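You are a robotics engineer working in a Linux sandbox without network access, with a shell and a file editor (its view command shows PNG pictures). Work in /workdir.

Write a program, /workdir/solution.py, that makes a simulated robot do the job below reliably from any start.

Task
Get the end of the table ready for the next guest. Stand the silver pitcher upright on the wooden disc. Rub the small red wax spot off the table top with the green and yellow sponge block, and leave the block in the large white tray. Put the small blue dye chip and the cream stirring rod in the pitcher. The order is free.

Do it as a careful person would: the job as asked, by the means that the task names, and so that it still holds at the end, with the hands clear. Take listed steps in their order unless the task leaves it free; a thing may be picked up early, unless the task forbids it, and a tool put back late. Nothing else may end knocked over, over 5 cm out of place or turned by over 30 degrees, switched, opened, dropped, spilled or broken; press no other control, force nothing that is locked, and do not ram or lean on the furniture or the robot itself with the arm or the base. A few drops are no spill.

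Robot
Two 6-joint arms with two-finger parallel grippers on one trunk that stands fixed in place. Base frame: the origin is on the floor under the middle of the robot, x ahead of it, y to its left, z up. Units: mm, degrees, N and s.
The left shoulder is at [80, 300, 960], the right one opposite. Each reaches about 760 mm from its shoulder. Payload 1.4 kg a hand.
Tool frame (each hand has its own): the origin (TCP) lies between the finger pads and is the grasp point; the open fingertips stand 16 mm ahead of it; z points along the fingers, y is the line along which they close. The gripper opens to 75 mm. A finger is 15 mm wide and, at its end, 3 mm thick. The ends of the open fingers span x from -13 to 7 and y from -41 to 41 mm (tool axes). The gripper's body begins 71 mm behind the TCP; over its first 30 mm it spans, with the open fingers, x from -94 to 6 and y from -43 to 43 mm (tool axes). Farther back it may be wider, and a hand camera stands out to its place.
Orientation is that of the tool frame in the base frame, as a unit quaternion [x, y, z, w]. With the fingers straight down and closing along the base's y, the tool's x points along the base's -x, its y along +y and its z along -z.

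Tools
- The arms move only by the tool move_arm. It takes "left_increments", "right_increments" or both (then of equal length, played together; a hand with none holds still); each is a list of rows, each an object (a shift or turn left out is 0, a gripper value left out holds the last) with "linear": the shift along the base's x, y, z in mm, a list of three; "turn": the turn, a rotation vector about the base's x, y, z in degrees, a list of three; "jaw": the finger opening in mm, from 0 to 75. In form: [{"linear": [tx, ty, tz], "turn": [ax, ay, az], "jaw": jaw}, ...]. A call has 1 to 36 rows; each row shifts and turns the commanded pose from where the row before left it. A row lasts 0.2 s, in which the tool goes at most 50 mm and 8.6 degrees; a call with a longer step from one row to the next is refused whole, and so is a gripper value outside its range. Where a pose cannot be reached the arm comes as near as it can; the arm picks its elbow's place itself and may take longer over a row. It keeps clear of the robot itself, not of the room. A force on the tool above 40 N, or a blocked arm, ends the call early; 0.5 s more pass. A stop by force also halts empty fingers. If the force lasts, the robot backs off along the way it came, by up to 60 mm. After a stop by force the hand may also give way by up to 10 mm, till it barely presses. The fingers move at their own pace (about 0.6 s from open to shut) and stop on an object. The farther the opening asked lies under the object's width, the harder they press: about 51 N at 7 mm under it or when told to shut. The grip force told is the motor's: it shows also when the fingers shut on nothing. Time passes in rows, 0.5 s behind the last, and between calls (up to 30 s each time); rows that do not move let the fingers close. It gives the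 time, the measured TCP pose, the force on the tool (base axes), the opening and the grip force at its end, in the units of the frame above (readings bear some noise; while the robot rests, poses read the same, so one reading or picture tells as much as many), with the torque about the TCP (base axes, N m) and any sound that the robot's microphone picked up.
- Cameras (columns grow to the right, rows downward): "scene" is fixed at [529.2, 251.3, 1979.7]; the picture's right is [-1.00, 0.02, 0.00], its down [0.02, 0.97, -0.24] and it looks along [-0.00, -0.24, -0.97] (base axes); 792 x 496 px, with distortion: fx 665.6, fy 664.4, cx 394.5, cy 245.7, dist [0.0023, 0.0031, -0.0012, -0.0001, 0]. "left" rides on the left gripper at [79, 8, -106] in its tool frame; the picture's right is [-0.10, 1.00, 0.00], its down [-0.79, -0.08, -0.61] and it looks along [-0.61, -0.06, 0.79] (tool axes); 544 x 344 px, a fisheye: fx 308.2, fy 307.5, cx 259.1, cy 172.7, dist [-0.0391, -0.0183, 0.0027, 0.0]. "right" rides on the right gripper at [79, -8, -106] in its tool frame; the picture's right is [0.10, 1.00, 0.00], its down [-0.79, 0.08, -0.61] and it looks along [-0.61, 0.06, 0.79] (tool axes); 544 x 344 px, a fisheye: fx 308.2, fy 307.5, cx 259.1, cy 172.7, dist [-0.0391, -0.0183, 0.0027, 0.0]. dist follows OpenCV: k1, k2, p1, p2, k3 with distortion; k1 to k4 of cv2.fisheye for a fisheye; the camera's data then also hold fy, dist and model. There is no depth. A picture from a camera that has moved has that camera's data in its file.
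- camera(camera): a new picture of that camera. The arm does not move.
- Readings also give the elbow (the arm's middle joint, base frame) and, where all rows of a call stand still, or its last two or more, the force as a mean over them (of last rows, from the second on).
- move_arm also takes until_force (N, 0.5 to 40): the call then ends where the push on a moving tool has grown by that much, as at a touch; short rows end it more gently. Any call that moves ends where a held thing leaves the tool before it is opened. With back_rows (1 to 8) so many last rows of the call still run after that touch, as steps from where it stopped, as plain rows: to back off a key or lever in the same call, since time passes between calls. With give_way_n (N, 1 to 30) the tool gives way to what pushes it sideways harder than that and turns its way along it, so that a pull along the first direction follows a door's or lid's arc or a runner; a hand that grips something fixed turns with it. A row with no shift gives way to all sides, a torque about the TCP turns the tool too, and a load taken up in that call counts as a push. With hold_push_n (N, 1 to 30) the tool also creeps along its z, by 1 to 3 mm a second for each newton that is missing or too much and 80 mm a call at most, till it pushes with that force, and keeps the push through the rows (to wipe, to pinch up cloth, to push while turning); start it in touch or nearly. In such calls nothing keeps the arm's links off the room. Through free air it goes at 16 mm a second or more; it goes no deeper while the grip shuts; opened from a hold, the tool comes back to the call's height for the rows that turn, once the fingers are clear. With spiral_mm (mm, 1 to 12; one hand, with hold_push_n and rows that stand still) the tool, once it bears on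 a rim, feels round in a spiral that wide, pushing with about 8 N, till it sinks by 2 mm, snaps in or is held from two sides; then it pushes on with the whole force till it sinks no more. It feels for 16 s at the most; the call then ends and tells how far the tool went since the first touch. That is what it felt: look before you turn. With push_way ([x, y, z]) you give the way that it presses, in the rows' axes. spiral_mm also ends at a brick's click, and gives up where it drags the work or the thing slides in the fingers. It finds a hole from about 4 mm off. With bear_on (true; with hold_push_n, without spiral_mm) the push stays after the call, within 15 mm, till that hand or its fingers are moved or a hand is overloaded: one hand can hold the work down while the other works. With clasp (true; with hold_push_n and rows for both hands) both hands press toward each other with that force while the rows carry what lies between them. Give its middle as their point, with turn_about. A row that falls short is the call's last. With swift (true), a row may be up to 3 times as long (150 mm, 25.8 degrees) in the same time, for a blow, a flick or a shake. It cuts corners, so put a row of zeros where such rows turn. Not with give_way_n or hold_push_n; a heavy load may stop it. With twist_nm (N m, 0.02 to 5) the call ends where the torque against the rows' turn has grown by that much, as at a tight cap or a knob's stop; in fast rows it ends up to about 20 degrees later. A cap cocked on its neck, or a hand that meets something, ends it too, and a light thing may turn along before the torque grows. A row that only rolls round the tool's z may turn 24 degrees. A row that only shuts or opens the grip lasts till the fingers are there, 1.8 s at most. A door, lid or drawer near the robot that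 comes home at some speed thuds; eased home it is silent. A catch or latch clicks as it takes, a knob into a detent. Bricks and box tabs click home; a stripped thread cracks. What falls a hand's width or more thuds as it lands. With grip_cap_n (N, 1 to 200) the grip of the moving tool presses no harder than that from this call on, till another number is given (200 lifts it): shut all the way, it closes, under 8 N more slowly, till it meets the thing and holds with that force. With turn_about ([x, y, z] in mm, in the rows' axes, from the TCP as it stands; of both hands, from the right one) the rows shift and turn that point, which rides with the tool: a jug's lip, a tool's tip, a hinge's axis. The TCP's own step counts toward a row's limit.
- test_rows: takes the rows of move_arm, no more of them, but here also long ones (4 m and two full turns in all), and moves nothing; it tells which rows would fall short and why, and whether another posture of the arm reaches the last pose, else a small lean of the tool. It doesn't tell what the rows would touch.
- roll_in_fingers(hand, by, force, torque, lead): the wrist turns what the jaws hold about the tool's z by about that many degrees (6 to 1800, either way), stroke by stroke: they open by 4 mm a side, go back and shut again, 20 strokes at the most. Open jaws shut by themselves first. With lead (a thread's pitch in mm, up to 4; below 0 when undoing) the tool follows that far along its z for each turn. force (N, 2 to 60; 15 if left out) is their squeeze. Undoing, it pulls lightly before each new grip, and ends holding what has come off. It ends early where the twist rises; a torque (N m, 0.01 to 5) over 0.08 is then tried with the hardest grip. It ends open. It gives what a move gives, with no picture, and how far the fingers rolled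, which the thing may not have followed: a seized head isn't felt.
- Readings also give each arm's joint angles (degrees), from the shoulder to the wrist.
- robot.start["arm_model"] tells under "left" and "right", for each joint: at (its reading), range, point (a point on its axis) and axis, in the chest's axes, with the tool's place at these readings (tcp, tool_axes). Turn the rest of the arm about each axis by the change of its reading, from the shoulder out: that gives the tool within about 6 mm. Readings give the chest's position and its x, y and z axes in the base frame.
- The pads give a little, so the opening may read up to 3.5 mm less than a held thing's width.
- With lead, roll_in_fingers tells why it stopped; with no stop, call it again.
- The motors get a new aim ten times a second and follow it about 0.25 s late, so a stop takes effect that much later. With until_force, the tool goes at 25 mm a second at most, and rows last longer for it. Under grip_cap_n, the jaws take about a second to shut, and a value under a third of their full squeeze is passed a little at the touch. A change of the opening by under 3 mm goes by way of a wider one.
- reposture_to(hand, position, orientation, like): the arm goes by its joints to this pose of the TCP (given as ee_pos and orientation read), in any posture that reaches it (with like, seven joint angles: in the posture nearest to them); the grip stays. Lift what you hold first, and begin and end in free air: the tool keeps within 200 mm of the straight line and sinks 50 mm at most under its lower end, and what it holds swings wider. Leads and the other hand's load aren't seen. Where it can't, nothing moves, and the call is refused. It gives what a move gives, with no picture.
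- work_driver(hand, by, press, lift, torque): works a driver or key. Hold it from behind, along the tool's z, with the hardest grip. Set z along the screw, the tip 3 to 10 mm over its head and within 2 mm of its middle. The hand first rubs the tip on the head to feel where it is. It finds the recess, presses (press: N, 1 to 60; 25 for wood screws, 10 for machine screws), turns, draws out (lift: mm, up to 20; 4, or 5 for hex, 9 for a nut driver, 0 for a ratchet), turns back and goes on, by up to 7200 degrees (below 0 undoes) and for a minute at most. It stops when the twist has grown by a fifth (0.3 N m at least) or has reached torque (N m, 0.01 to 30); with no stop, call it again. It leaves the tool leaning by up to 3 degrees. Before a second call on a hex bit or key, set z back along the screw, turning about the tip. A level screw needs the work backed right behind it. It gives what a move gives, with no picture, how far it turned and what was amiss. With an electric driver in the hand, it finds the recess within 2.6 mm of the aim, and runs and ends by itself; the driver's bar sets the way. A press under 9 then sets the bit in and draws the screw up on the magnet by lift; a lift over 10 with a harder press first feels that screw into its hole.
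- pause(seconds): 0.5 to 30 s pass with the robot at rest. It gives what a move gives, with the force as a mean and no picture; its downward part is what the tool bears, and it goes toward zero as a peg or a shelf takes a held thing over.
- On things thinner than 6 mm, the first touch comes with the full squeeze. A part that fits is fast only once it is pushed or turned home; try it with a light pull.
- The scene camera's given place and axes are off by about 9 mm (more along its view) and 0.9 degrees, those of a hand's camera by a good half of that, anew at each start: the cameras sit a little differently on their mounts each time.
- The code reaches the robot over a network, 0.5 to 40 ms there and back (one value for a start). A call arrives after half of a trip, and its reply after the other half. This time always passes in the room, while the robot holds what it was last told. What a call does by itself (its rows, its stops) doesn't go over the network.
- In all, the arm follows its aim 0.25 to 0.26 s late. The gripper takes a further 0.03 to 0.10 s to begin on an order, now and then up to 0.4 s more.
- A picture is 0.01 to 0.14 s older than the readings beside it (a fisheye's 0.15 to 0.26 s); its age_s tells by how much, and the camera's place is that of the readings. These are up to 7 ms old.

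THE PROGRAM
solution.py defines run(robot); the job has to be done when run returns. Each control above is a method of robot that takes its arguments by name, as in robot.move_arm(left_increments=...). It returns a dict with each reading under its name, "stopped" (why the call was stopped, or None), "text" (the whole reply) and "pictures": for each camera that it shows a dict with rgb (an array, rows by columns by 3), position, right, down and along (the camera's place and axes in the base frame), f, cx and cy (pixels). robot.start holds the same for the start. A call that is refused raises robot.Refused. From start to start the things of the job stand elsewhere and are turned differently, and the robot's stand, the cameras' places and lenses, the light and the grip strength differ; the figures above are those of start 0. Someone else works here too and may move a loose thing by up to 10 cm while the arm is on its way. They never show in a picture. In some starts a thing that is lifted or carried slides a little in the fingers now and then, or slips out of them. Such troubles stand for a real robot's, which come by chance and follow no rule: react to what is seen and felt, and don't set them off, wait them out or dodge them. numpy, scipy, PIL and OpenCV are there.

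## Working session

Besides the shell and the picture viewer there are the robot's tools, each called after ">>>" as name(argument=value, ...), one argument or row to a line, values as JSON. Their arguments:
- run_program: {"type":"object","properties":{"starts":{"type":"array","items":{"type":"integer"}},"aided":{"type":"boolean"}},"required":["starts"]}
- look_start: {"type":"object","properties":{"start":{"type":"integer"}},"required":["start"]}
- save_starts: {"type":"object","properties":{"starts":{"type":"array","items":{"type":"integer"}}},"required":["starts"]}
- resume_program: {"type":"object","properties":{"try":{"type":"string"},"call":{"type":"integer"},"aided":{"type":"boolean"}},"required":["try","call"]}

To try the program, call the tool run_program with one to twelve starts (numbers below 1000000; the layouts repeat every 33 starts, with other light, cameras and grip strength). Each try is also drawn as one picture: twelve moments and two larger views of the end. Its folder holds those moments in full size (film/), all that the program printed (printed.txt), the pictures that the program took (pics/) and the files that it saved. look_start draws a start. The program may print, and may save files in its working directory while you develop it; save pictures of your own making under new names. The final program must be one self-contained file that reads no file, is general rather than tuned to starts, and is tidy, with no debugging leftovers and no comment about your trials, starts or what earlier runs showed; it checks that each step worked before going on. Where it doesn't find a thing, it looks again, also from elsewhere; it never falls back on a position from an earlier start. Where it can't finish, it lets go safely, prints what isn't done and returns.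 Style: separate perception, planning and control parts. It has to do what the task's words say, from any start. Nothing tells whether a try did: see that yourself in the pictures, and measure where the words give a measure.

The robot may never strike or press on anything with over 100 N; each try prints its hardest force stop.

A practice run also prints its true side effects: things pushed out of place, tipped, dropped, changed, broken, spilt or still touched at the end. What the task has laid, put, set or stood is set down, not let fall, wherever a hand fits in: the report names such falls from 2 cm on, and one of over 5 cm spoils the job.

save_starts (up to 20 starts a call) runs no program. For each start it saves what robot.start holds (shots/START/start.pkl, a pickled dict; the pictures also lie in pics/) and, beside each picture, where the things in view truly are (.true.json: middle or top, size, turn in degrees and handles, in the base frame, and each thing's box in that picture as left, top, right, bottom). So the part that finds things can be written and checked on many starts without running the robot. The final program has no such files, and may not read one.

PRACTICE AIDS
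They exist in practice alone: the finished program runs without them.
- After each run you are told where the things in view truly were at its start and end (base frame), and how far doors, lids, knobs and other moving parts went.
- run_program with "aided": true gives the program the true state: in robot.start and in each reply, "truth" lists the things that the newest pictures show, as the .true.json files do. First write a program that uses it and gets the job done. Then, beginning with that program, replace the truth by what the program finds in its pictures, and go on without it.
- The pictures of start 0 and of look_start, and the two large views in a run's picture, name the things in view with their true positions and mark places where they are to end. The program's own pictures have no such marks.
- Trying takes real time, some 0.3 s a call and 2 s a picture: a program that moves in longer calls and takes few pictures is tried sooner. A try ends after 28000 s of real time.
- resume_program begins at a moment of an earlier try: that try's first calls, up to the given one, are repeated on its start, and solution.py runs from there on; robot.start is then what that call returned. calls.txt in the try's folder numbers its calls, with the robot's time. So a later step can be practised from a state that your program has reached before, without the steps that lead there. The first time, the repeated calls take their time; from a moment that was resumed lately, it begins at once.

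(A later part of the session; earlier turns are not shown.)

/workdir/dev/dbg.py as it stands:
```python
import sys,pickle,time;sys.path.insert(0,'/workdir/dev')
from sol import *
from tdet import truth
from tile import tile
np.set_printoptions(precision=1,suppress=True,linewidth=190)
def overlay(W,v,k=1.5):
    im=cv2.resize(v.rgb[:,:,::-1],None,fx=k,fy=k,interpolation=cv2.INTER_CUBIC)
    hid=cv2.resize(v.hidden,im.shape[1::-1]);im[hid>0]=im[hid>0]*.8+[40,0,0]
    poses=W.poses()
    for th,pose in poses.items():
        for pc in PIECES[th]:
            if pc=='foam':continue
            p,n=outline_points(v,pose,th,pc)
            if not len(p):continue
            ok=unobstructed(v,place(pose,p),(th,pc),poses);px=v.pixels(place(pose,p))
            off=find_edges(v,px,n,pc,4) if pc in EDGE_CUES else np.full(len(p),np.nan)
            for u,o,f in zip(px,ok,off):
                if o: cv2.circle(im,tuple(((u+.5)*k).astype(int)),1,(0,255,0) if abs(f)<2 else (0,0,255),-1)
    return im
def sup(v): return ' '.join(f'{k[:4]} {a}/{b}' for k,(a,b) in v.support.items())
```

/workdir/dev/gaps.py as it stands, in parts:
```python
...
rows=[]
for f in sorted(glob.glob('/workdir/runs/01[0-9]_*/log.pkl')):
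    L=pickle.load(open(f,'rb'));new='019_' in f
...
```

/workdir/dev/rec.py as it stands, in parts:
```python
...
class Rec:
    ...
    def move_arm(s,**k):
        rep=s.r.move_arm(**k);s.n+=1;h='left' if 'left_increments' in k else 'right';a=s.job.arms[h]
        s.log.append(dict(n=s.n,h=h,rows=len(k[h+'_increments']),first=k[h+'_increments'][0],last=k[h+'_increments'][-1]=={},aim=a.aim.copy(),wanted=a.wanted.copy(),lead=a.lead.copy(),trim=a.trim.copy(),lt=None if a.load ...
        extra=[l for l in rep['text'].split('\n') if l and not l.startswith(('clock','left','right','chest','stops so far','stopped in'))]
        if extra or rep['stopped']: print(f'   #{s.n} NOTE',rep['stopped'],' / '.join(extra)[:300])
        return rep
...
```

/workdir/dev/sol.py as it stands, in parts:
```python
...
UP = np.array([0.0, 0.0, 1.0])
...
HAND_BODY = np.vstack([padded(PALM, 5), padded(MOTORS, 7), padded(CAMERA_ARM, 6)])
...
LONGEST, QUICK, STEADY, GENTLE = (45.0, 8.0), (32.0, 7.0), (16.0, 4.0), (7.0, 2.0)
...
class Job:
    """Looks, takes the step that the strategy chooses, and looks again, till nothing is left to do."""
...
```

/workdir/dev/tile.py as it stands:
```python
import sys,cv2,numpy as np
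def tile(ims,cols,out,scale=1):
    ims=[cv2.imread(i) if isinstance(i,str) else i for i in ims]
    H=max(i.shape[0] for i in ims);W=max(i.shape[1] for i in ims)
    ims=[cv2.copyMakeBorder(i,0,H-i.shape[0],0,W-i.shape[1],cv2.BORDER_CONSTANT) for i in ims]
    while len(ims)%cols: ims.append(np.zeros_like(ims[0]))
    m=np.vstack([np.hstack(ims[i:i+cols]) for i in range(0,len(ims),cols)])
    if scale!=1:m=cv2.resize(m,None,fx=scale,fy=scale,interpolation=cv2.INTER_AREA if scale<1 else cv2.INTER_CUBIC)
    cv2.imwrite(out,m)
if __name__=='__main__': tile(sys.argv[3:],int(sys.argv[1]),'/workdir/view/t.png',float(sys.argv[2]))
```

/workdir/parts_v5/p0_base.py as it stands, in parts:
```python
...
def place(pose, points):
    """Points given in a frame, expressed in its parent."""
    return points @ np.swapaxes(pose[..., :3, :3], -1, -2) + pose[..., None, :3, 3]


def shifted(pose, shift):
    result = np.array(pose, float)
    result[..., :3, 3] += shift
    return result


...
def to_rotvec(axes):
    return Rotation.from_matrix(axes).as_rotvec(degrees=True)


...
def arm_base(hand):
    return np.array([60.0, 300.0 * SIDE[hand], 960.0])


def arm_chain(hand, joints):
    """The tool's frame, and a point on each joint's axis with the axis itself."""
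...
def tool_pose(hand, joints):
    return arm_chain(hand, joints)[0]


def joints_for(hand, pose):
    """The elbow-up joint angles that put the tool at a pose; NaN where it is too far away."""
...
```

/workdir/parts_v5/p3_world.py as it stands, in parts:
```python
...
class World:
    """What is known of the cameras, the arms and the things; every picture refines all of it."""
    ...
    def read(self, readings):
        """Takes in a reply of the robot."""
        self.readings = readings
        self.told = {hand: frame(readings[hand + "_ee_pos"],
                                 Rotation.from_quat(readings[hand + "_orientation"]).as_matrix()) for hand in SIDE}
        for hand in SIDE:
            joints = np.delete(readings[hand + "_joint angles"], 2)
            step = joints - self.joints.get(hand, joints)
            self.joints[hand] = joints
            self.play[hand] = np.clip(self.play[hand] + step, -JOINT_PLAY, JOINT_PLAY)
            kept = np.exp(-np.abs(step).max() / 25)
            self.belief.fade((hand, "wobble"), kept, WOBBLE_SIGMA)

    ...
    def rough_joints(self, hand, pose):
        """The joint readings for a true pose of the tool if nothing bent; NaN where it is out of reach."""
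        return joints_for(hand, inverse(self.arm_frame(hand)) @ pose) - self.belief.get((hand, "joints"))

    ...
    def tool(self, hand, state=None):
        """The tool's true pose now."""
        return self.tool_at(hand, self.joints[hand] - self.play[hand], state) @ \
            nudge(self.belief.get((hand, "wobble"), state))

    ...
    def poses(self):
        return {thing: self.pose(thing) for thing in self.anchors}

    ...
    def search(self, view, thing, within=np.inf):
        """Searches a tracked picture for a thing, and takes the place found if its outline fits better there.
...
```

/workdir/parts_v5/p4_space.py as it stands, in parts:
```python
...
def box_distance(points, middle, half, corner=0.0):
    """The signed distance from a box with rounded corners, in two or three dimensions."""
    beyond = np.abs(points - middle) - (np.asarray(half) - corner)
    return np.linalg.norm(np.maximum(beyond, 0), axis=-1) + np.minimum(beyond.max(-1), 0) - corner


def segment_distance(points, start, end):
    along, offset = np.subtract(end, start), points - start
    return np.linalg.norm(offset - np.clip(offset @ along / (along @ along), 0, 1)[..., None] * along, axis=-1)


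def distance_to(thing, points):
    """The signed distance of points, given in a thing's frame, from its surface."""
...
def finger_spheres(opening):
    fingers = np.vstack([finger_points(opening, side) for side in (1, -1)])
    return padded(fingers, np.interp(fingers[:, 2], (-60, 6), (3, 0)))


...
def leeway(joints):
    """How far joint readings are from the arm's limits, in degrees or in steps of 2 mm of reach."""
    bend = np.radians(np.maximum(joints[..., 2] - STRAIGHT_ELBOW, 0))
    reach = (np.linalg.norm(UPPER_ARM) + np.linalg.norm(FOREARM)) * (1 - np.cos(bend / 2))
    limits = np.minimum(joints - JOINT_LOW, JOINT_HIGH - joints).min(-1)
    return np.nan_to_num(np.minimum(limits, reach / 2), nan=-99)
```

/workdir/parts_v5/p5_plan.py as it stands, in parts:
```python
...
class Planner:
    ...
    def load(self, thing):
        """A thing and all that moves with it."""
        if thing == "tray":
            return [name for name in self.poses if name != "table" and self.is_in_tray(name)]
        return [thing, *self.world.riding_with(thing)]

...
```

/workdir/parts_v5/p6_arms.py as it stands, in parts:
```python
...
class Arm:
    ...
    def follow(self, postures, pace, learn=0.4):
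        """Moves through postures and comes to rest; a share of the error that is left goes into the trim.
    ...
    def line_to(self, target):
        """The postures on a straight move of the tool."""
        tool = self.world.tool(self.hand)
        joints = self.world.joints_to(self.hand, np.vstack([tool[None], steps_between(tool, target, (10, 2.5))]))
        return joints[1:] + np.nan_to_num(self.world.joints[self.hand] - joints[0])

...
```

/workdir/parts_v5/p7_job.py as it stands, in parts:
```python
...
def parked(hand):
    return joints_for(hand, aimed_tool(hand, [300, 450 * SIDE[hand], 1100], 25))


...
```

```bash
cd /workdir/dev; cat > oor.py <<'E'
from dbg import *
import glob,re,collections
np.set_printoptions(precision=0,suppress=True,linewidth=200)
kinds=collections.Counter()
for d in sorted(glob.glob('../runs/0[12]*_start*')):
    try: L=pickle.load(open(d+'/log.pkl','rb'))
    except Exception as e: continue
    n=0
    for e in L:
        t=e['rep']['text']
        for l in t.split('\n'):
            kinds[re.sub(r'[-\d.]+','#',l)[:110]]+=1
            if 'out of reach' in l:
                n+=1
                if n<=3: print(d[8:],e['n'],e['h'],'q',np.array(e['rep'][e['h']+'_joint angles']),l[58:330])
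    if n: print('   total',n)
for k,v in kinds.most_common(): print(v,k)
print([k for k in L[0]['rep']])
E
python3 oor.py
```

```text
013_start11272 230 left q [  4.  48.   0.  72. -29.   2. 117.] row 4 (row 4: joint 5, 6 at its end (1 is at the shoulder); short by 3.0 mm and 3.0 degrees)
013_start11272 232 left q [  4.  48.   0.  72. -30.   2. 116.] row 2 (row 2: joint 5, 6 at its end (1 is at the shoulder); short by 4.0 mm and 2.0 degrees)
   total 2
020_start21439 1 left q [  1. -52.   0. 164.  29.  91. -15.] row 1 (row 1: the arm would meet the robot's body; short by 17.0 mm and 1.0 degrees)
020_start21439 4 left q [  1. -52.   0. 164.  29.  91. -15.] row 1 (row 1: the arm would meet the robot's body; short by 5.0 mm and 1.0 degrees)
020_start21439 5 left q [  1. -52.   0. 164.  29.  91. -15.] row 1 (row 1: the arm would meet the robot's body; short by 7.0 mm and 1.0 degrees)
   total 65
020_start23487 146 right q [ 75. -58.   0. 143.  54. 142.  52.]  row 2 (row 2: the arm would meet the robot's body; short by 10.0 mm and 1.0 degrees)
020_start23487 149 right q [ 66. -60.   0. 148.  44. 136.  42.]  row 5 (row 5: the arm would meet the robot's body; short by 3.0 mm and 0.0 degrees)
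020_start23487 178 right q [-23. -58.   0. 151.  46.  26. -38.]  row 1 (row 1: the arm would meet the robot's body; short by 4.0 mm and 2.0 degrees)
   total 8
020_start24511 1 left q [  0. -51.   0. 163.  27.  91. -16.] row 1 (row 1: the arm would meet the robot's body; short by 19.0 mm and 1.0 degrees)
020_start24511 4 left q [  2. -52.   0. 165.  26.  92. -16.] row 3 (row 3: the arm would meet the robot's body; short by 8.0 mm and 1.0 degrees)
020_start24511 5 left q [  2. -52.   0. 165.  26.  92. -16.] row 1 (row 1: the arm would meet the robot's body; short by 7.0 mm and 1.0 degrees)
   total 11
7007 clock: #
7007 left_ee_pos: [#, #, #]
7007 left_orientation: [#, #, #, #]
7007 left_force: [#, #, #]
7007 left_wrist_torque: [#, #, #]
7007 left_opening: #
7007 left_finger_force: #
7007 left_joint angles: [#, #, #, #, #, #, #]
7007 left_elbow: [#, #, #]
7007 right_ee_pos: [#, #, #]
7007 right_orientation: [#, #, #, #]
7007 right_force: [#, #, #]
7007 right_wrist_torque: [#, #, #]
7007 right_opening: #
7007 right_finger_force: #
7007 right_joint angles: [#, #, #, #, #, #, #]
7007 right_elbow: [#, #, #]
7007 chest position: [#, #, #]
7007 chest axes: [[#, #, #], [#, #, #], [#, #, #]]
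6859 left_mean force: [#, #, #]
6859 right_mean force: [#, #, #]
4200 right joints allow a turn about the tool's z of: [#, #]
2807 left joints allow a turn about the tool's z of: [#, #]
124 stops so far: #
81 stops so far: #, the hardest at # N
74 left hand out of reach, approached as far as the arm can: row # (row #: the arm would meet the robot's body; s
4 stopped in row # (right hand): the held thing left the tool; the commanded pose is now the measured one
4 stopped in row # (left hand): the arm was blocked; the commanded pose is now the measured one
4 right hand out of reach, approached as far as the arm can: row # (row #: the arm would meet the robot's body; 
4 right hand out of reach, approached as far as the arm can: row # (row #: joint # at its end (# is at the shoul
2 left hand out of reach, approached as far as the arm can: row # (row #: joint #, # at its end (# is at the sho
2 stopped in row # (right hand): the force on the tool passed its limit at # N (the readings are from after the 
2 left hand out of reach, approached as far as the arm can: row # (row #: joint # at its end (# is at the should
1 stopped in row # (left hand): the force on the tool passed its limit at # N (the readings are from after the s
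1 heard: thud
1 stopped in row # (left hand): the held thing left the tool; the commanded pose is now the measured one
['stopped', 'text', 'clock', 'left_ee_pos', 'left_orientation', 'left_force', 'left_mean force', 'left_wrist_torque', 'left_opening', 'left_finger_force', 'left_joint angles', 'left_elbow', 'right_ee_pos', 'right_orientation', 'right_force', 'right_mean force', 'right_wrist_torque', 'right_opening', 'right_finger_force', 'right_joint angles', 'right_elbow', "left joints allow a turn about the tool's z of", 'chest position', 'chest axes']
```

```bash
cd /workdir; cp solution.py dev/wrapper.py; cat solution.py; cat > dev/exp_rows.py <<'E'
from dbg import *
def rows_of(poses):
    return [{"linear": (b - a)[:3, 3].tolist(), "turn": to_rotvec(b[:3, :3] @ a[:3, :3].T).tolist()} for a, b in zip(poses, poses[1:])]
def run(robot):
    W=World(robot.start);print(robot.start['text'][:1500])
    print(W.joints)
    r=robot.test_rows(left_increments=[{'linear':[0,0,20]}]*5);print({k:v for k,v in r.items() if k not in('truth','pictures')})
    r=robot.test_rows(left_increments=[{'linear':[20,0,0]}]*3+[{'linear':[0,0,20]}]*5);print({k:v for k,v in r.items() if k not in('truth','pictures')})
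    r=robot.test_rows(right_increments=[{'linear':[-40,0,0]}]*6+[{'linear':[40,0,0]}]*6);print({k:v for k,v in r.items() if k not in('truth','pictures')})
    # what becomes of the commanded pose after rows that fall short
    def mv(rows):
        r=robot.move_arm(right_increments=rows+[{},{}]);print(r['right_ee_pos'],r['right_orientation'],r['right_joint angles'],r['stopped'],[l for l in r['text'].split('\n') if 'reach' in l or 'command' in l],r['clock'])
    mv([{'linear':[0,0,30]}]*4)
    mv([{'linear':[-30,0,0]}]*6)
    mv([])
    mv([{'linear':[30,0,0]}]*2)
    mv([{'linear':[30,0,0]}]*2)
    mv([{'linear':[-30,0,0]}]*6+[{'linear':[30,0,0]}]*6)
    mv([])
E
cat > solution.py <<'E'
import sys
sys.path.insert(0,'/workdir/dev')
from exp_rows import run
E
```

```text
import sys
sys.path.insert(0,'/workdir/dev')
from rec import run
```

>>> run_program(
  starts=[24511],
  aided=true,
)

```text
start 24511: the program ran to its end; ended at 10 s after 10 calls; force stops 0; side effects: none; picture: runs/021_start24511/film.png
truly, at the start (base frame, mm): pouring pitcher middle [641.0, -114.0, 960.0], turned 99.0 degrees; large wooden lid middle [711.0, 180.0, 907.0], turned 12.0 degrees; sponge middle [430.0, -255.0, 929.0]; work tray middle [754.0, -158.0, 920.0], turned 89.0 degrees; dye chip middle [461.0, 190.0, 906.0], turned 59.0 degrees; stirring rod middle [397.0, 207.0, 907.0], turned 180.0 degrees
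truly, at the end (base frame, mm): pouring pitcher middle [641.0, -114.0, 960.0], turned 99.0 degrees; large wooden lid middle [711.0, 180.0, 907.0], turned 12.0 degrees; sponge middle [437.0, -265.0, 916.0]; work tray middle [754.0, -158.0, 920.0], turned 89.0 degrees; dye chip middle [461.0, 190.0, 906.0], turned 59.0 degrees; stirring rod middle [397.0, 207.0, 907.0], turned 180.0 degrees
_joint angles: [0.5, -51.3, 0.0, 163.2, 27.3, 91.0, -16.0]
left_elbow: [-126.7, 306.1, 1125.4]
right_ee_pos: [309.0, -297.1, 889.0]
right_orientation: [-0.003, 1.0, 0.011, 0.01]
right_force: [0.6, -0.3, 0.9]
right_wrist_torque: [0.15, -0.21, -0.06]
right_opening: 74.8
right_finger_force: 0.0
right_joint angles: [-0.1, 7.3, 0.0, 117.8, 53.7, 88.7, -0.4]
right_elbow: [113.9, -298.1, 1221.3]
chest position: [0.2, 0.0, 959.9]
chest axes: [[1.0, 0.0, 0.0], [0.0, 1.0, 0.0], [0.0, 0.0, 1.0]]
{'left': array([  0.5, -51.3, 163.2,  27.3,  91. , -16. ]), 'right': array([ -0.1,   7.3, 117.8,  53.7,  88.7,  -0.4])}
{'stopped': None, 'text': "left hand would fall short: row 1, 2, 3, 4, 5 (row 1: the arm would meet the robot's body; short by 20.0 mm and 0.0 degrees; another posture of the arm reaches the last pose)", 'left hand would fall short': "row 1, 2, 3, 4, 5 (row 1: the arm would meet the robot's body; short by 20.0 mm and 0.0 degrees; another posture of the arm reaches the last pose)"}
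{'stopped': None, 'text': 'every row is in reach', 'every row is in reach': ''}
{'stopped': None, 'text': "right hand would fall short: row 3, 4, 5, 6 (row 3: the arm would meet the robot's body; short by 32.0 mm and 0.0 degrees; another posture of the arm reaches the last pose)", 'right hand would fall short': "row 3, 4, 5, 6 (row 3: the arm would meet the robot's body; short by 32.0 mm and 0.0 degrees; another posture of the arm reaches the last pose)"}
[309.1, -296.2, 1003.9] [-0.004, 1.0, 0.011, 0.003] [0.1, 4.4, 0.0, 94.5, 80.7, 88.7, -0.4] None [] 2.0
[166.0, -295.5, 1009.3] [-0.002, 1.0, 0.011, 0.011] [0.3, -27.4, 0.0, 118.3, 87.8, 88.7, 0.1] None ['right hand out of reach, approached as far as the arm can: row 5 (row 5: joint 4 at its end (1 is at the shoulder); short by 4.0 mm and 0.0 degrees)'] 3.6
[165.8, -295.5, 1009.3] [-0.002, 1.0, 0.011, 0.011] [0.3, -27.4, 0.0, 118.3, 87.8, 88.7, 0.1] None [] 4.5
[221.1, -296.9, 1007.4] [-0.004, 1.0, 0.011, 0.01] [-0.1, -15.2, 0.0, 111.3, 82.8, 88.7, -0.5] None [] 5.8
[280.4, -296.0, 1008.2] [-0.004, 1.0, 0.011, 0.011] [0.1, -2.5, 0.0, 100.4, 80.9, 88.7, -0.3] None [] 7.1
[163.1, -297.0, 1007.8] [-0.002, 1.0, 0.011, 0.011] [-0.2, -28.1, 0.0, 119.0, 87.8, 88.7, -0.4] None ['right hand out of reach, approached as far as the arm can: row 5 (row 5: joint 4 at its end (1 is at the shoulder); short by 31.0 mm and 0.0 degrees)'] 8.6
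[163.1, -297.0, 1007.8] [-0.002, 1.0, 0.011, 0.011] [-0.2, -28.1, 0.0, 119.0, 87.8, 88.7, -0.4] None [] 9.5
```

```bash
cd /workdir; cat > dev/exp_rows.py <<'E'
from dbg import *
import re
def rows_of(poses):
    return [{"linear": (b - a)[:3, 3].tolist(), "turn": to_rotvec(b[:3, :3] @ a[:3, :3].T).tolist()} for a, b in zip(poses, poses[1:])]
def run(robot):
    J=Job(robot);W=J.world
    for hand,arm in J.arms.items():
        rise = arm.line_to(shifted(W.tool(hand), (990 - W.tool(hand)[2, 3]) * UP))
        arm.follow(np.vstack([rise[leeway(rise) > 2], parked(hand)]), QUICK)
    rng=np.random.default_rng(int(abs(W.told['left'][0,3])*1000)%10000);out=[];t0=time.time()
    for i in range(1500):
        hand=['left','right'][i%2];arm=J.arms[hand];q0=joints_for(hand,arm.aim)
        while True:
            q=rng.uniform([-110,-80,40,-80,8,-114],[125,60,172,85,172,114])
            T=tool_pose(hand,q)
            if not (880<T[2,3]<1250 and T[0,3]>50 and T[2,2]<0.2): continue
            if np.abs(joints_for(hand,T)-q).max()>.01: continue
            if i%3 and np.hypot(*(T[:2,3]-arm_base(hand)[:2]))>300: continue
            break
        # quick at first, fine toward the end
        s=1-np.linspace(1,0,37)**1.4;Q=q0+s[:,None]*(q-q0);P=tool_pose(hand,Q);P[0]=arm.aim
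        try: r=robot.test_rows(**{hand+'_increments':rows_of(P)})['text']
        except robot.Refused as e: r='refused '+str(e)
        out.append((hand,Q,r))
        if time.time()-t0>600: break
    pickle.dump(out,open('map.pkl','wb'));print(len(out),time.time()-t0)
E
```

```text
(no output)
```

>>> run_program(
  starts=[0,1],
  aided=true,
)

```text
start 0: the program ran to its end; ended at 47 s after 954 calls; force stops 0; side effects: none; picture: runs/022_start0/film.png
truly, at the start (base frame, mm): pouring pitcher middle [649.0, -72.0, 960.0], turned 95.0 degrees; large wooden lid middle [528.0, 151.0, 907.0], turned 177.0 degrees; sponge middle [455.0, -251.0, 916.0]; work tray middle [758.0, -125.0, 920.0], turned 85.0 degrees; dye chip middle [474.0, 12.0, 906.0], turned 81.0 degrees; stirring rod middle [397.0, 207.0, 907.0], turned 180.0 degrees
truly, at the end (base frame, mm): pouring pitcher middle [649.0, -72.0, 960.0], turned 95.0 degrees; large wooden lid middle [528.0, 151.0, 907.0], turned 177.0 degrees; sponge middle [455.0, -251.0, 916.0]; work tray middle [758.0, -125.0, 920.0], turned 85.0 degrees; dye chip middle [474.0, 12.0, 906.0], turned 81.0 degrees; stirring rod middle [397.0, 207.0, 907.0], turned 180.0 degrees
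952 600.4392368793488

start 1: the program ran to its end; ended at 40 s after 995 calls; force stops 0; side effects: none; picture: runs/022_start1/film.png
truly, at the start (base frame, mm): pouring pitcher middle [635.0, -186.0, 960.0], turned 125.0 degrees; large wooden lid middle [690.0, 205.0, 907.0], turned 150.0 degrees; sponge middle [439.0, -189.0, 916.0]; work tray middle [756.0, -178.0, 920.0], turned 115.0 degrees; dye chip middle [461.0, 113.0, 906.0], turned -1.0 degrees; stirring rod middle [397.0, 207.0, 907.0], turned 180.0 degrees
truly, at the end (base frame, mm): pouring pitcher middle [635.0, -186.0, 960.0], turned 125.0 degrees; large wooden lid middle [690.0, 205.0, 907.0], turned 150.0 degrees; sponge middle [439.0, -189.0, 916.0]; work tray middle [756.0, -178.0, 920.0], turned 115.0 degrees; dye chip middle [461.0, 113.0, 906.0], turned -1.0 degrees; stirring rod middle [397.0, 207.0, 907.0], turned 180.0 degrees
993 600.1765825748444
```

```bash
cd /workdir; cp dev/wrapper.py solution.py; cd dev; cat > map.py <<'E'
from dbg import *
import re,collections,glob
D=[]
for f in glob.glob('../runs/022*/map.pkl'): D+=pickle.load(open(f,'rb'))
kinds=collections.Counter();free=[];hit=[];prev=[];other=[]
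for hand,Q,r in D:
    m=re.search(r'\(row (\d+): ([^;]*);',r)
    if not m: kinds[r[:40]]+=1;free+=[(hand,q) for q in Q[1:]] if r.startswith('every') else [];continue
    k=int(m[1]);kinds[m[2]]+=1;free+=[(hand,q) for q in Q[1:k]]
    if 'body' in m[2]: hit.append((hand,Q[k]));prev.append((hand,Q[k-1]))
    else: other.append((hand,Q[k],m[2]))
pickle.dump((free,hit,prev),open('selfmap.pkl','wb'))
print(kinds,len(free),len(hit))
if __name__=='__main__':
  for h,q,m in other[:15]: print(h,q,m)
  import matplotlib;matplotlib.use('Agg');import matplotlib.pyplot as plt
E
python3 map.py; python3 -c "import sklearn" 
```

```text
Counter({'every row is in reach': 1572, "the arm would meet the robot's body": 363, 'the arm would meet the other arm': 10}) 65941 363
left [ 83.6  34.1  66.7  -1.2 159.9  -4.1] the arm would meet the other arm
left [ 84.8  46.1  65.   25.1 134.3  29.4] the arm would meet the other arm
right [ 71.3  40.9  85.1 -22.1  52.4  27.4] the arm would meet the other arm
right [ 79.2  36.7  73.1   8.5  64.4 -67.6] the arm would meet the other arm
right [ 74.   31.9  47.2  28.8  75.5 -37.3] the arm would meet the other arm
right [ 83.8  35.2  47.5  15.6 151.1  54.5] the arm would meet the other arm
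right [ 88.1  26.4  44.2  46.6 120.5 -81.3] the arm would meet the other arm
left [  88.8   21.7   92.9   -7.6  115.6 -104.3] the arm would meet the other arm
left [74.  48.5 62.4 35.  72.6 42.2] the arm would meet the other arm
left [73.5 29.2 75.7 14.  51.2  9.7] the arm would meet the other armTraceback (most recent call last):
  File "/workdir/dev/map.py", line 16, in <module>
    import matplotlib;matplotlib.use('Agg');import matplotlib.pyplot as plt
    ^^^^^^^^^^^^^^^^^
ModuleNotFoundError: No module named 'matplotlib'
Traceback (most recent call last):
  File "<string>", line 1, in <module>
    import sklearn
ModuleNotFoundError: No module named 'sklearn'
```

```bash
cd /workdir/dev; cat > map2.py <<'E'
from dbg import *
free,hit,prev=pickle.load(open('selfmap.pkl','rb'))
def arr(L): return np.array([q for h,q in L])     # joint readings are mirrored, so all is the left arm
F,H,P=arr(free),arr(hit),arr(prev)
HAND=np.vstack([HAND_BODY,finger_spheres(75)])
def feats(Q):
    T,pts,_=arm_chain('left',Q);hp=place(T,HAND[:,:3]);r=HAND[:,3];o={}
    o['base']=(segment_distance(hp,(60,300,880),(60,300,980))-r).min(-1)
    o['obase']=(segment_distance(hp,(60,-300,880),(60,-300,980))-r).min(-1)
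    a,b=pts[:,1,None],pts[:,2,None];al=b-a;t=np.clip(((hp-a)*al).sum(-1)/(al*al).sum(-1),0,1)
    o['upper']=(np.linalg.norm(hp-a-t[...,None]*al,axis=-1)-r).min(-1)
    o['stand']=(distance_to('stand',hp)-r).min(-1)
    o['mast']=(np.hypot(hp[...,0],hp[...,1])-r).min(-1)
    o['wrist']=segment_distance(pts[:,4],(60,300,880),(60,300,980))
    o['knuckle']=segment_distance(pts[:,3],(60,300,880),(60,300,980))
    return o,T,pts
if __name__=='__main__':
    Fs=F[::3];f=feats(Fs)[0];h,T,pts=feats(H)
    for k in f: print(k,'free',np.percentile(f[k],[0,.1,.5,2]),'hit',np.percentile(h[k],[0,10,30,50,70,90,100]))
    rest=np.ones(len(H),bool)
    for k in f:
        ex=h[k]<np.percentile(f[k],.3)+10;print(k,ex.sum(),(ex&rest).sum());rest&=~ex
    print(rest.sum())
    for i in np.flatnonzero(rest)[:50]: print(H[i].round(),T[i,:3,3].round(),'elbow',pts[i,2].round(),'wrist',pts[i,4].round(),{k:round(h[k][i]) for k in h})
E
python3 map2.py
```

```text
base free [16.  36.7 46.3 62.9] hit [ 21.3  35.9  49.   57.3  77.2 139.6 479.7]
obase free [ 40.7 130.9 236.3 317.7] hit [ 27.1 326.1 425.5 493.2 550.9 623.6 692.8]
upper free [12.5 25.5 35.4 49.3] hit [ 13.   21.5  34.   41.5  57.1 119.1 289.6]
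stand free [-54.  -36.2 -19.1   3. ] hit [-59.9 -27.8  -6.8  12.1  30.5  68.2 259.6]
mast free [ -3.1  24.1  53.2 101.6] hit [ -4.5  97.1 176.3 234.8 289.8 348.6 425.8]
wrist free [ 68.9  92.7 119.2 153.3] hit [ 58.8 144.4 168.5 190.8 212.3 256.2 504.8]
knuckle free [ 78.   97.7 117.3 149.7] hit [102.3 178.8 213.3 237.3 263.2 304.2 473.7]
base 137 137
obase 12 12
upper 182 74
stand 77 35
mast 21 14
wrist 16 2
knuckle 5 1
88
[  6.  50. 132.  78.  15.  54.] [228. 111. 893.] elbow [ 282.  276. 1128.] wrist [260. 279. 869.] {'base': 122, 'obase': 427, 'upper': 138, 'stand': 5, 'mast': 218, 'wrist': 201, 'knuckle': 274}
[ 43.  31. 128.  73. 122. -40.] [227. 298. 883.] elbow [ 174.  193. 1186.] wrist [237. 134. 934.] {'base': 118, 'obase': 426, 'upper': 102, 'stand': 13, 'mast': 226, 'wrist': 243, 'knuckle': 302}
[-10.  27. 127.  77.  51. -42.] [177. 240. 888.] elbow [ 199.  326. 1195.] wrist [297. 344. 953.] {'base': 91, 'obase': 515, 'upper': 54, 'stand': 27, 'mast': 265, 'wrist': 241, 'knuckle': 300}
[ 15. -30. 143.  79.  43.  65.] [102. 135. 996.] elbow [ -49.  329. 1188.] wrist [ 176.  270. 1074.] {'base': 61, 'obase': 406, 'upper': 43, 'stand': 49, 'mast': 154, 'wrist': 152, 'knuckle': 215}
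[ 84. -23. 145.  40. 145.  21.] [205. 139. 939.] elbow [  51.  383. 1203.] wrist [  80.  121. 1055.] {'base': 60, 'obase': 341, 'upper': 43, 'stand': 21, 'mast': 99, 'wrist': 195, 'knuckle': 213}
[-27. -32. 144.  71.  69.  74.] [201. 261. 937.] elbow [ -47.  244. 1183.] wrist [ 172.  358. 1076.] {'base': 61, 'obase': 521, 'upper': 43, 'stand': 32, 'mast': 268, 'wrist': 158, 'knuckle': 213}
[-54.  37. 122.  81.  47.  32.] [250. 341. 906.] elbow [ 166.  445. 1170.] wrist [211. 507. 925.] {'base': 137, 'obase': 634, 'upper': 110, 'stand': 17, 'mast': 381, 'wrist': 256, 'knuckle': 321}
[-22.  37. 131.  66.  52.   3.] [193. 240. 860.] elbow [ 226.  366. 1171.] wrist [275. 385. 901.] {'base': 98, 'obase': 528, 'upper': 48, 'stand': 17, 'mast': 290, 'wrist': 231, 'knuckle': 291}
[ 77. -30. 149.  61. 116. -40.] [177. 228. 910.] elbow [  35.  410. 1188.] wrist [  89.  173. 1047.] {'base': 57, 'obase': 417, 'upper': 44, 'stand': -8, 'mast': 147, 'wrist': 146, 'knuckle': 192}
[-44.  26. 125.  75.  65. -40.] [174. 348. 871.] elbow [ 158.  394. 1197.] wrist [244. 476. 961.] {'base': 111, 'obase': 620, 'upper': 76, 'stand': 18, 'mast': 357, 'wrist': 255, 'knuckle': 310}
[ 68.  38. 121.  69. 153. -38.] [288. 164. 903.] elbow [ 128.  132. 1169.] wrist [163.  47. 913.] {'base': 189, 'obase': 323, 'upper': 131, 'stand': -11, 'mast': 132, 'wrist': 273, 'knuckle': 328}
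[ 38.  20. 131.  67. 104.  55.] [152. 237. 847.] elbow [ 146.  233. 1209.] wrist [246. 156. 966.] {'base': 83, 'obase': 422, 'upper': 91, 'stand': 2, 'mast': 154, 'wrist': 236, 'knuckle': 284}
[ -7.  34. 124.  79.  87.  28.] [155. 282. 877.] elbow [ 228.  320. 1178.] wrist [311. 330. 933.] {'base': 65, 'obase': 547, 'upper': 74, 'stand': -11, 'mast': 288, 'wrist': 253, 'knuckle': 315}
[  1.  -8. 159.  35.  29.  76.] [186. 131. 919.] elbow [  44.  300. 1222.] wrist [205. 297. 962.] {'base': 102, 'obase': 429, 'upper': 84, 'stand': -2, 'mast': 188, 'wrist': 145, 'knuckle': 164}
[-36.   2. 152.  18. 142. -88.] [136. 550. 890.] elbow [  82.  316. 1224.] wrist [222. 417. 958.] {'base': 155, 'obase': 690, 'upper': 134, 'stand': -15, 'mast': 426, 'wrist': 200, 'knuckle': 196}
[-23.  20. 137.  79.  82.  87.] [147. 264. 880.] elbow [ 160.  342. 1209.] wrist [244. 377. 966.] {'base': 55, 'obase': 548, 'upper': 43, 'stand': 1, 'mast': 271, 'wrist': 200, 'knuckle': 262}
[ 31.  29. 132.  55. 114.   9.] [189. 295. 818.] elbow [ 188.  224. 1191.] wrist [266. 178. 918.] {'base': 83, 'obase': 475, 'upper': 57, 'stand': 22, 'mast': 261, 'wrist': 240, 'knuckle': 283}
[ 54.   7. 143.  58. 125. -22.] [204. 285. 882.] elbow [  89.  259. 1222.] wrist [171. 144. 975.] {'base': 80, 'obase': 415, 'upper': 57, 'stand': -6, 'mast': 179, 'wrist': 191, 'knuckle': 234}
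[ 77.  12. 142.  -5. 141. -60.] [274.  47. 884.] elbow [  77.  225. 1218.] wrist [120.  32. 959.] {'base': 192, 'obase': 278, 'upper': 170, 'stand': -2, 'mast': 82, 'wrist': 274, 'knuckle': 241}
[-61.  17. 130.  78.  89.  30.] [123. 362. 897.] elbow [ 106.  385. 1213.] wrist [170. 501. 988.] {'base': 56, 'obase': 651, 'upper': 64, 'stand': -11, 'mast': 361, 'wrist': 229, 'knuckle': 287}
[ 75.  30. 125.  81. 149.  -6.] [241. 189. 942.] elbow [ 100.  154. 1189.] wrist [125.  61. 951.] {'base': 140, 'obase': 326, 'upper': 65, 'stand': 4, 'mast': 107, 'wrist': 247, 'knuckle': 309}
[ -2. -35. 144.  68.  55. -81.] [183. 242. 916.] elbow [ -71.  296. 1176.] wrist [ 182.  303. 1077.] {'base': 60, 'obase': 489, 'upper': 44, 'stand': 8, 'mast': 226, 'wrist': 156, 'knuckle': 209}
[-51.  20. 121.  65.  83.  25.] [199. 411. 861.] elbow [ 129.  385. 1209.] wrist [236. 518. 991.] {'base': 138, 'obase': 676, 'upper': 96, 'stand': 13, 'mast': 408, 'wrist': 280, 'knuckle': 321}
[ 14.  21. 131.  78. 124.  57.] [160. 338. 887.] elbow [ 170.  272. 1207.] wrist [278. 245. 971.] {'base': 88, 'obase': 497, 'upper': 66, 'stand': 12, 'mast': 231, 'wrist': 225, 'knuckle': 284}
[-20. -42. 153.  26.  48.   6.] [281. 259. 951.] elbow [ -88.  246. 1155.] wrist [ 194.  349. 1069.] {'base': 64, 'obase': 555, 'upper': 47, 'stand': 32, 'mast': 283, 'wrist': 169, 'knuckle': 170}
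[ 19.  18. 129.  68.  41. -42.] [162. 153. 889.] elbow [ 155.  268. 1212.] wrist [292. 221. 980.] {'base': 85, 'obase': 426, 'upper': 60, 'stand': 12, 'mast': 188, 'wrist': 245, 'knuckle': 293}
[ 53. -46. 155.  34.  77.  26.] [131. 115. 912.] elbow [ -42.  434. 1145.] wrist [ 137.  199. 1062.] {'base': 57, 'obase': 378, 'upper': 45, 'stand': 9, 'mast': 129, 'wrist': 151, 'knuckle': 163}
[ 71.   9. 142.  -3. 162.  15.] [295.  98. 898.] elbow [  80.  242. 1221.] wrist [150.  43. 973.] {'base': 166, 'obase': 309, 'upper': 168, 'stand': 3, 'mast': 126, 'wrist': 272, 'knuckle': 239}
[-62.  21. 123.  77.  58. -58.] [174. 395. 881.] elbow [ 114.  403. 1206.] wrist [181. 530. 987.] {'base': 125, 'obase': 667, 'upper': 100, 'stand': 3, 'mast': 399, 'wrist': 260, 'knuckle': 315}
[ 85. -32. 147.  39. 154.  21.] [216. 151. 973.] elbow [  49.  421. 1183.] wrist [  75.  141. 1070.] {'base': 59, 'obase': 361, 'upper': 42, 'stand': 28, 'mast': 113, 'wrist': 184, 'knuckle': 201}
[-10. -20. 162.   5.  14.  31.] [232. 161. 954.] elbow [  -8.  288. 1209.] wrist [226. 329. 989.] {'base': 58, 'obase': 469, 'upper': 47, 'stand': 45, 'mast': 248, 'wrist': 168, 'knuckle': 147}
[-79. -14. 157.  24.  36.  18.] [228. 415. 890.] elbow [  51.  256. 1216.] wrist [ 93. 464. 985.] {'base': 53, 'obase': 613, 'upper': 42, 'stand': -2, 'mast': 333, 'wrist': 168, 'knuckle': 170}
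[ 50.  28. 129.  68. 117. -29.] [209. 271. 866.] elbow [ 154.  189. 1192.] wrist [217. 114. 937.] {'base': 108, 'obase': 400, 'upper': 93, 'stand': 9, 'mast': 198, 'wrist': 243, 'knuckle': 296}
[-16.  31. 133.  68.  57.  51.] [197. 216. 871.] elbow [ 210.  344. 1186.] wrist [271. 362. 922.] {'base': 96, 'obase': 516, 'upper': 98, 'stand': 16, 'mast': 263, 'wrist': 220, 'knuckle': 279}
[-59.   3. 156.  35.  28.  65.] [268. 326. 906.] elbow [  78.  330. 1224.] wrist [141. 435. 943.] {'base': 111, 'obase': 616, 'upper': 96, 'stand': -2, 'mast': 359, 'wrist': 158, 'knuckle': 180}
[  0.  21. 158.  11. 162. -91.] [229. 471. 883.] elbow [ 173.  300. 1207.] wrist [229. 299. 891.] {'base': 126, 'obase': 588, 'upper': 119, 'stand': 16, 'mast': 335, 'wrist': 169, 'knuckle': 181}
[-20. -48. 146.  66.  78.  74.] [203. 270. 938.] elbow [-105.  240. 1137.] wrist [ 149.  332. 1089.] {'base': 60, 'obase': 488, 'upper': 42, 'stand': 33, 'mast': 229, 'wrist': 145, 'knuckle': 196}
[ 60. -39. 150.  31. 143.   7.] [261. 208. 964.] elbow [ -12.  426. 1166.] wrist [ 135.  170. 1074.] {'base': 60, 'obase': 432, 'upper': 46, 'stand': 32, 'mast': 172, 'wrist': 177, 'knuckle': 185}
[ 65.  25. 119.  84. 112. -83.] [220. 195. 896.] elbow [ 115.  180. 1199.] wrist [172.  56. 985.] {'base': 133, 'obase': 331, 'upper': 110, 'stand': -2, 'mast': 134, 'wrist': 268, 'knuckle': 328}
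[ 16.  -5. 133.  81. 100.  53.] [145. 271. 919.] elbow [  57.  301. 1223.] wrist [ 245.  247. 1056.] {'base': 55, 'obase': 462, 'upper': 44, 'stand': 16, 'mast': 194, 'wrist': 207, 'knuckle': 268}
[-28.  32. 131.  71.  65.  26.] [179. 265. 872.] elbow [ 200.  375. 1185.] wrist [261. 407. 924.] {'base': 82, 'obase': 552, 'upper': 78, 'stand': 0, 'mast': 301, 'wrist': 227, 'knuckle': 287}
[ 10.   9. 151.  30.  31.  84.] [205. 108. 891.] elbow [ 121.  290. 1221.] wrist [245. 269. 938.] {'base': 129, 'obase': 413, 'upper': 126, 'stand': 19, 'mast': 191, 'wrist': 188, 'knuckle': 203}
[-14.  31. 130.  64.  58.   1.] [188. 240. 852.] elbow [ 213.  338. 1185.] wrist [293. 357. 920.] {'base': 95, 'obase': 518, 'upper': 50, 'stand': 18, 'mast': 282, 'wrist': 240, 'knuckle': 293}
[ 12.  27. 129.  65. 117. -31.] [203. 367. 860.] elbow [ 199.  271. 1194.] wrist [301. 249. 939.] {'base': 113, 'obase': 552, 'upper': 99, 'stand': 26, 'mast': 323, 'wrist': 246, 'knuckle': 296}
[-69.  18. 129.  58.  55.  -3.] [204. 411. 866.] elbow [  97.  394. 1211.] wrist [153. 537. 972.] {'base': 92, 'obase': 683, 'upper': 63, 'stand': -13, 'mast': 396, 'wrist': 254, 'knuckle': 292}
[ 33.  -8. 160.  -5.  50.  89.] [187.  47. 887.] elbow [  47.  308. 1222.] wrist [220. 194. 971.] {'base': 145, 'obase': 348, 'upper': 125, 'stand': 2, 'mast': 135, 'wrist': 192, 'knuckle': 161}
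[-46.  23. 130.  73.  70.  32.] [186. 319. 883.] elbow [ 147.  390. 1202.] wrist [223. 469. 959.] {'base': 84, 'obase': 615, 'upper': 81, 'stand': -4, 'mast': 341, 'wrist': 235, 'knuckle': 290}
[ 60.   9. 159. -49. 135.  72.] [317.  32. 878.] elbow [  90.  247. 1221.] wrist [179.  94. 960.] {'base': 194, 'obase': 285, 'upper': 172, 'stand': 22, 'mast': 157, 'wrist': 238, 'knuckle': 173}
[  5.  10. 136.  72. 124.  51.] [156. 356. 886.] elbow [ 125.  294. 1220.] wrist [267. 281. 993.] {'base': 69, 'obase': 517, 'upper': 50, 'stand': 3, 'mast': 248, 'wrist': 209, 'knuckle': 263}
[ 36.  21. 127.  73. 113.   5.] [186. 284. 887.] elbow [ 151.  233. 1207.] wrist [258. 155. 976.] {'base': 95, 'obase': 451, 'upper': 45, 'stand': 14, 'mast': 254, 'wrist': 246, 'knuckle': 298}
```

```bash
cd /workdir/dev; cat > map3.py <<'E'
from dbg import *
from scipy.optimize import minimize
free,hit,prev=pickle.load(open('selfmap.pkl','rb'))
def arr(L): return np.array([q for h,q in L])
F,H,P=arr(free),arr(hit),arr(prev)
# a few spheres for the hand
S=np.array([[0,0,0,0],[-40,0,-50,0],[-75,0,-80,0],[-44,0,-90,0],[-44,0,-166,0],[86,0,-114,0],[-10,38,-20,0],[-10,-38,-20,0]],float)
def pre(Q):
    T,pts,_=arm_chain('left',Q);hp=np.concatenate([place(T,S[:,:3]),pts[:,3:4]],1);return hp,pts
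def parts(x,hp,pts):
    r=np.append(np.append(x[:7],x[6]),x[7]);rb,zb,ru,hx,hy,top,rm,zm=x[8:16]
    a,b=pts[:,1,None],pts[:,2,None];al=b-a;t=np.clip(((hp-a)*al).sum(-1)/(al*al).sum(-1),0,1)
    m=hp*[1,1,1];m[...,1]=np.abs(m[...,1])
    return np.stack([(segment_distance(m,(60,300,800),(60,300,zb))-r).min(-1)-rb,
      (np.linalg.norm(hp-a-t[...,None]*al,axis=-1)-r)[:,:-1].min(-1)-ru,
      (box_distance(hp,(0,0,0),(hx,hy,top))-r).min(-1),
      (segment_distance(hp,(0,0,0),(0,0,zm))-r).min(-1)-rm],-1)
x0=np.array([20,35,35,45,40,25,12,40, 60,970,45,145,480,905,30,1000.])
f0=parts(x0,*pre(F)).min(-1);Fn=F[f0<45];print(len(Fn));pf,ph=pre(Fn),pre(H)
def loss(x):
    f,h=parts(x,*pf).min(-1),parts(x,*ph).min(-1)
    return np.logaddexp(0,-f/2).sum()+4*np.logaddexp(0,h/2).sum()+1e-3*((x-x0)**2).sum()
x=minimize(loss,x0,method='L-BFGS-B',options=dict(maxiter=150,eps=.05)).x
print(x.round());f,h=parts(x,*pf),parts(x,*ph)
print('free',np.sort(f.min(-1))[[0,3,10,30,100,300]],'hit',np.sort(h.min(-1))[::-1][[0,1,2,3,5,10,20,40,80]]);print(np.bincount(h.argmin(-1)))
T,pts,_=arm_chain('left',H)
for i in np.argsort(-h.min(-1))[:12]: print(H[i].round(),T[i,:3,3].round(),'elbow',pts[i,2].round(),'wrist',pts[i,4].round(),h[i])
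T,pts,_=arm_chain('left',Fn);print()
for i in np.argsort(f.min(-1))[:12]: print(Fn[i].round(),T[i,:3,3].round(),'elbow',pts[i,2].round(),'wrist',pts[i,4].round(),f[i])
for q in [[.5,-51.3,163.2,27.3,91,-16],[75,-58,143,54,142,52],[66,-60,148,44,136,42],[-23,-58,151,46,26,-38],[0,7.9,118,53,90,0]]: print(parts(x,*pre(np.array([q]))))
E
time python3 map3.py
```

```text
9318
[  -3.   27.   24.   76.  -27.   25.   37.   26.   49.  948.   32.  156.  421.  853.   12. 1202.]
free [-33.9 -28.1 -22.8 -17.7 -10.9  -3.9] hit [57.9 25.3 22.3 19.5 18.5 15.1 11.7  8.9  4.3]
[ 63 157 123  20]
[ 99.  21.  61.  43. 132. -22.] [ 112. -190. 1159.] elbow [  43.  186. 1206.] wrist [  -1. -105. 1257.] [142.9 189.  258.7  57.9]
[101.  -9. 127.  66. 161.  70.] [162.  77. 992.] elbow [  64.  319. 1221.] wrist [  17.   84. 1084.] [94.5 91.5 77.5 25.3]
[ 99.  39.  71.  35. 158. -36.] [ 151. -193. 1028.] elbow [  32.  116. 1165.] wrist [ -12. -175. 1081.] [ 22.3 165.1 109.4  71.8]
[ 45. -36. 145.  66.  59. -80.] [120. 174. 912.] elbow [ -36.  395. 1174.] wrist [ 147.  213. 1077.] [ 21.1  19.5  44.8 131.7]
[-27. -29. 164.  16.  38.  33.] [260. 239. 902.] elbow [ -37.  250. 1190.] wrist [186. 365. 994.] [ 19.1  29.5  50.9 236.9]
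[ -2. -35. 144.  68.  55. -81.] [183. 242. 916.] elbow [ -71.  296. 1176.] wrist [ 182.  303. 1077.] [ 19.6  18.5  51.3 230.7]
[-100.  -38.  164.    7.   28.  -13.] [167. 501. 931.] elbow [  86.  158. 1167.] wrist [  34.  441. 1022.] [ 25.9  47.4  17.5 352.9]
[-43.  -6. 142.  77.  49.  77.] [232. 266. 951.] elbow [  55.  295. 1223.] wrist [ 181.  412. 1026.] [ 20.6  17.2  54.4 281.1]
[-53. -73. 164.  19.  35.  33.] [ 265.  324. 1008.] elbow [ -79.  113. 1037.] wrist [ 109.  367. 1068.] [ 16.5  28.4  98.  262.7]
[-38. -63. 146.  62.  95.  63.] [190. 368. 960.] elbow [-110.  169. 1081.] wrist [ 111.  339. 1110.] [ 21.5  15.9  71.6 259.4]
[ 53. -46. 155.  34.  77.  26.] [131. 115. 912.] elbow [ -42.  434. 1145.] wrist [ 137.  199. 1062.] [ 15.1  20.   26.5 100.6]
[ 28. -52. 137.  81. 105. -97.] [198. 324. 989.] elbow [-107.  388. 1121.] wrist [ 120.  268. 1132.] [ 19.3  14.8 107.5 225.1]

[ 92.  20.  98.  73.  89. -70.] [ 88.   1. 914.] elbow [  56.  190. 1208.] wrist [  47.  -42. 1075.] [152.3 168.4  37.1 -33.9]
[ 84. -32. 163. -39. 121.  97.] [ 144.  -37. 1062.] elbow [  48.  419. 1184.] wrist [  78.  122. 1065.] [ 84.8 141.  132.8 -29.4]
[ 50.  15. 162.  18. 158. -65.] [264. 318. 882.] elbow [ 117.  230. 1215.] wrist [149. 191. 901.] [ 25.5  50.8 -28.1 201.5]
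[ 46.  -3. 153.  53. 168.  87.] [252. 324. 903.] elbow [  66.  294. 1224.] wrist [165. 193. 972.] [ 16.8  36.8 -28.1 214.6]
[ 91.  20.  97.  73.  89. -69.] [ 95.   2. 916.] elbow [  58.  191. 1209.] wrist [  55.  -42. 1078.] [152.  168.6  39.5 -26.8]
[ 45.  -3. 153.  54. 168.  86.] [252. 324. 903.] elbow [  66.  294. 1224.] wrist [167. 192. 973.] [ 17.8  38.1 -26.7 216.3]
[ 50.  15. 162.  19. 158. -64.] [265. 319. 881.] elbow [ 118.  231. 1215.] wrist [152. 190. 902.] [ 27.7  52.4 -26.1 202.7]
[101. -53. 163.  62. 139. -87.] [197. 193. 945.] elbow [  96.  488. 1118.] wrist [  47.  231. 1019.] [-25.1 -25.1  41.2 147.5]
[ 44.  -3. 152.  54. 167.  85.] [252. 325. 903.] elbow [  66.  294. 1224.] wrist [171. 192. 975.] [ 19.4  40.4 -24.5 219.1]
[100. -53. 162.  62. 139. -86.] [198. 194. 946.] elbow [  93.  488. 1119.] wrist [  48.  229. 1021.] [-23.9 -24.1  43.  147.4]
[ 49.  15. 161.  20. 157. -63.] [266. 319. 881.] elbow [ 118.  233. 1215.] wrist [157. 189. 904.] [ 31.2  54.9 -22.8 204.9]
[ 98. -52. 161.  62. 139. -85.] [200. 196. 948.] elbow [  88.  487. 1121.] wrist [  49.  227. 1025.] [-21.7 -22.5  46.1 147.2]
[[-10.5  11.2  35.2 284.9]]
[[ 33.7  28.4 110.1 164.6]]
[[ 30.2  25.9  95.7 173.3]]
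[[  5.    2.7  75.  239.9]]
[[ 96.4  79.5 134.9 336.7]]
real	4m40.373s
user	4m28.167s
sys	0m0.458s
```

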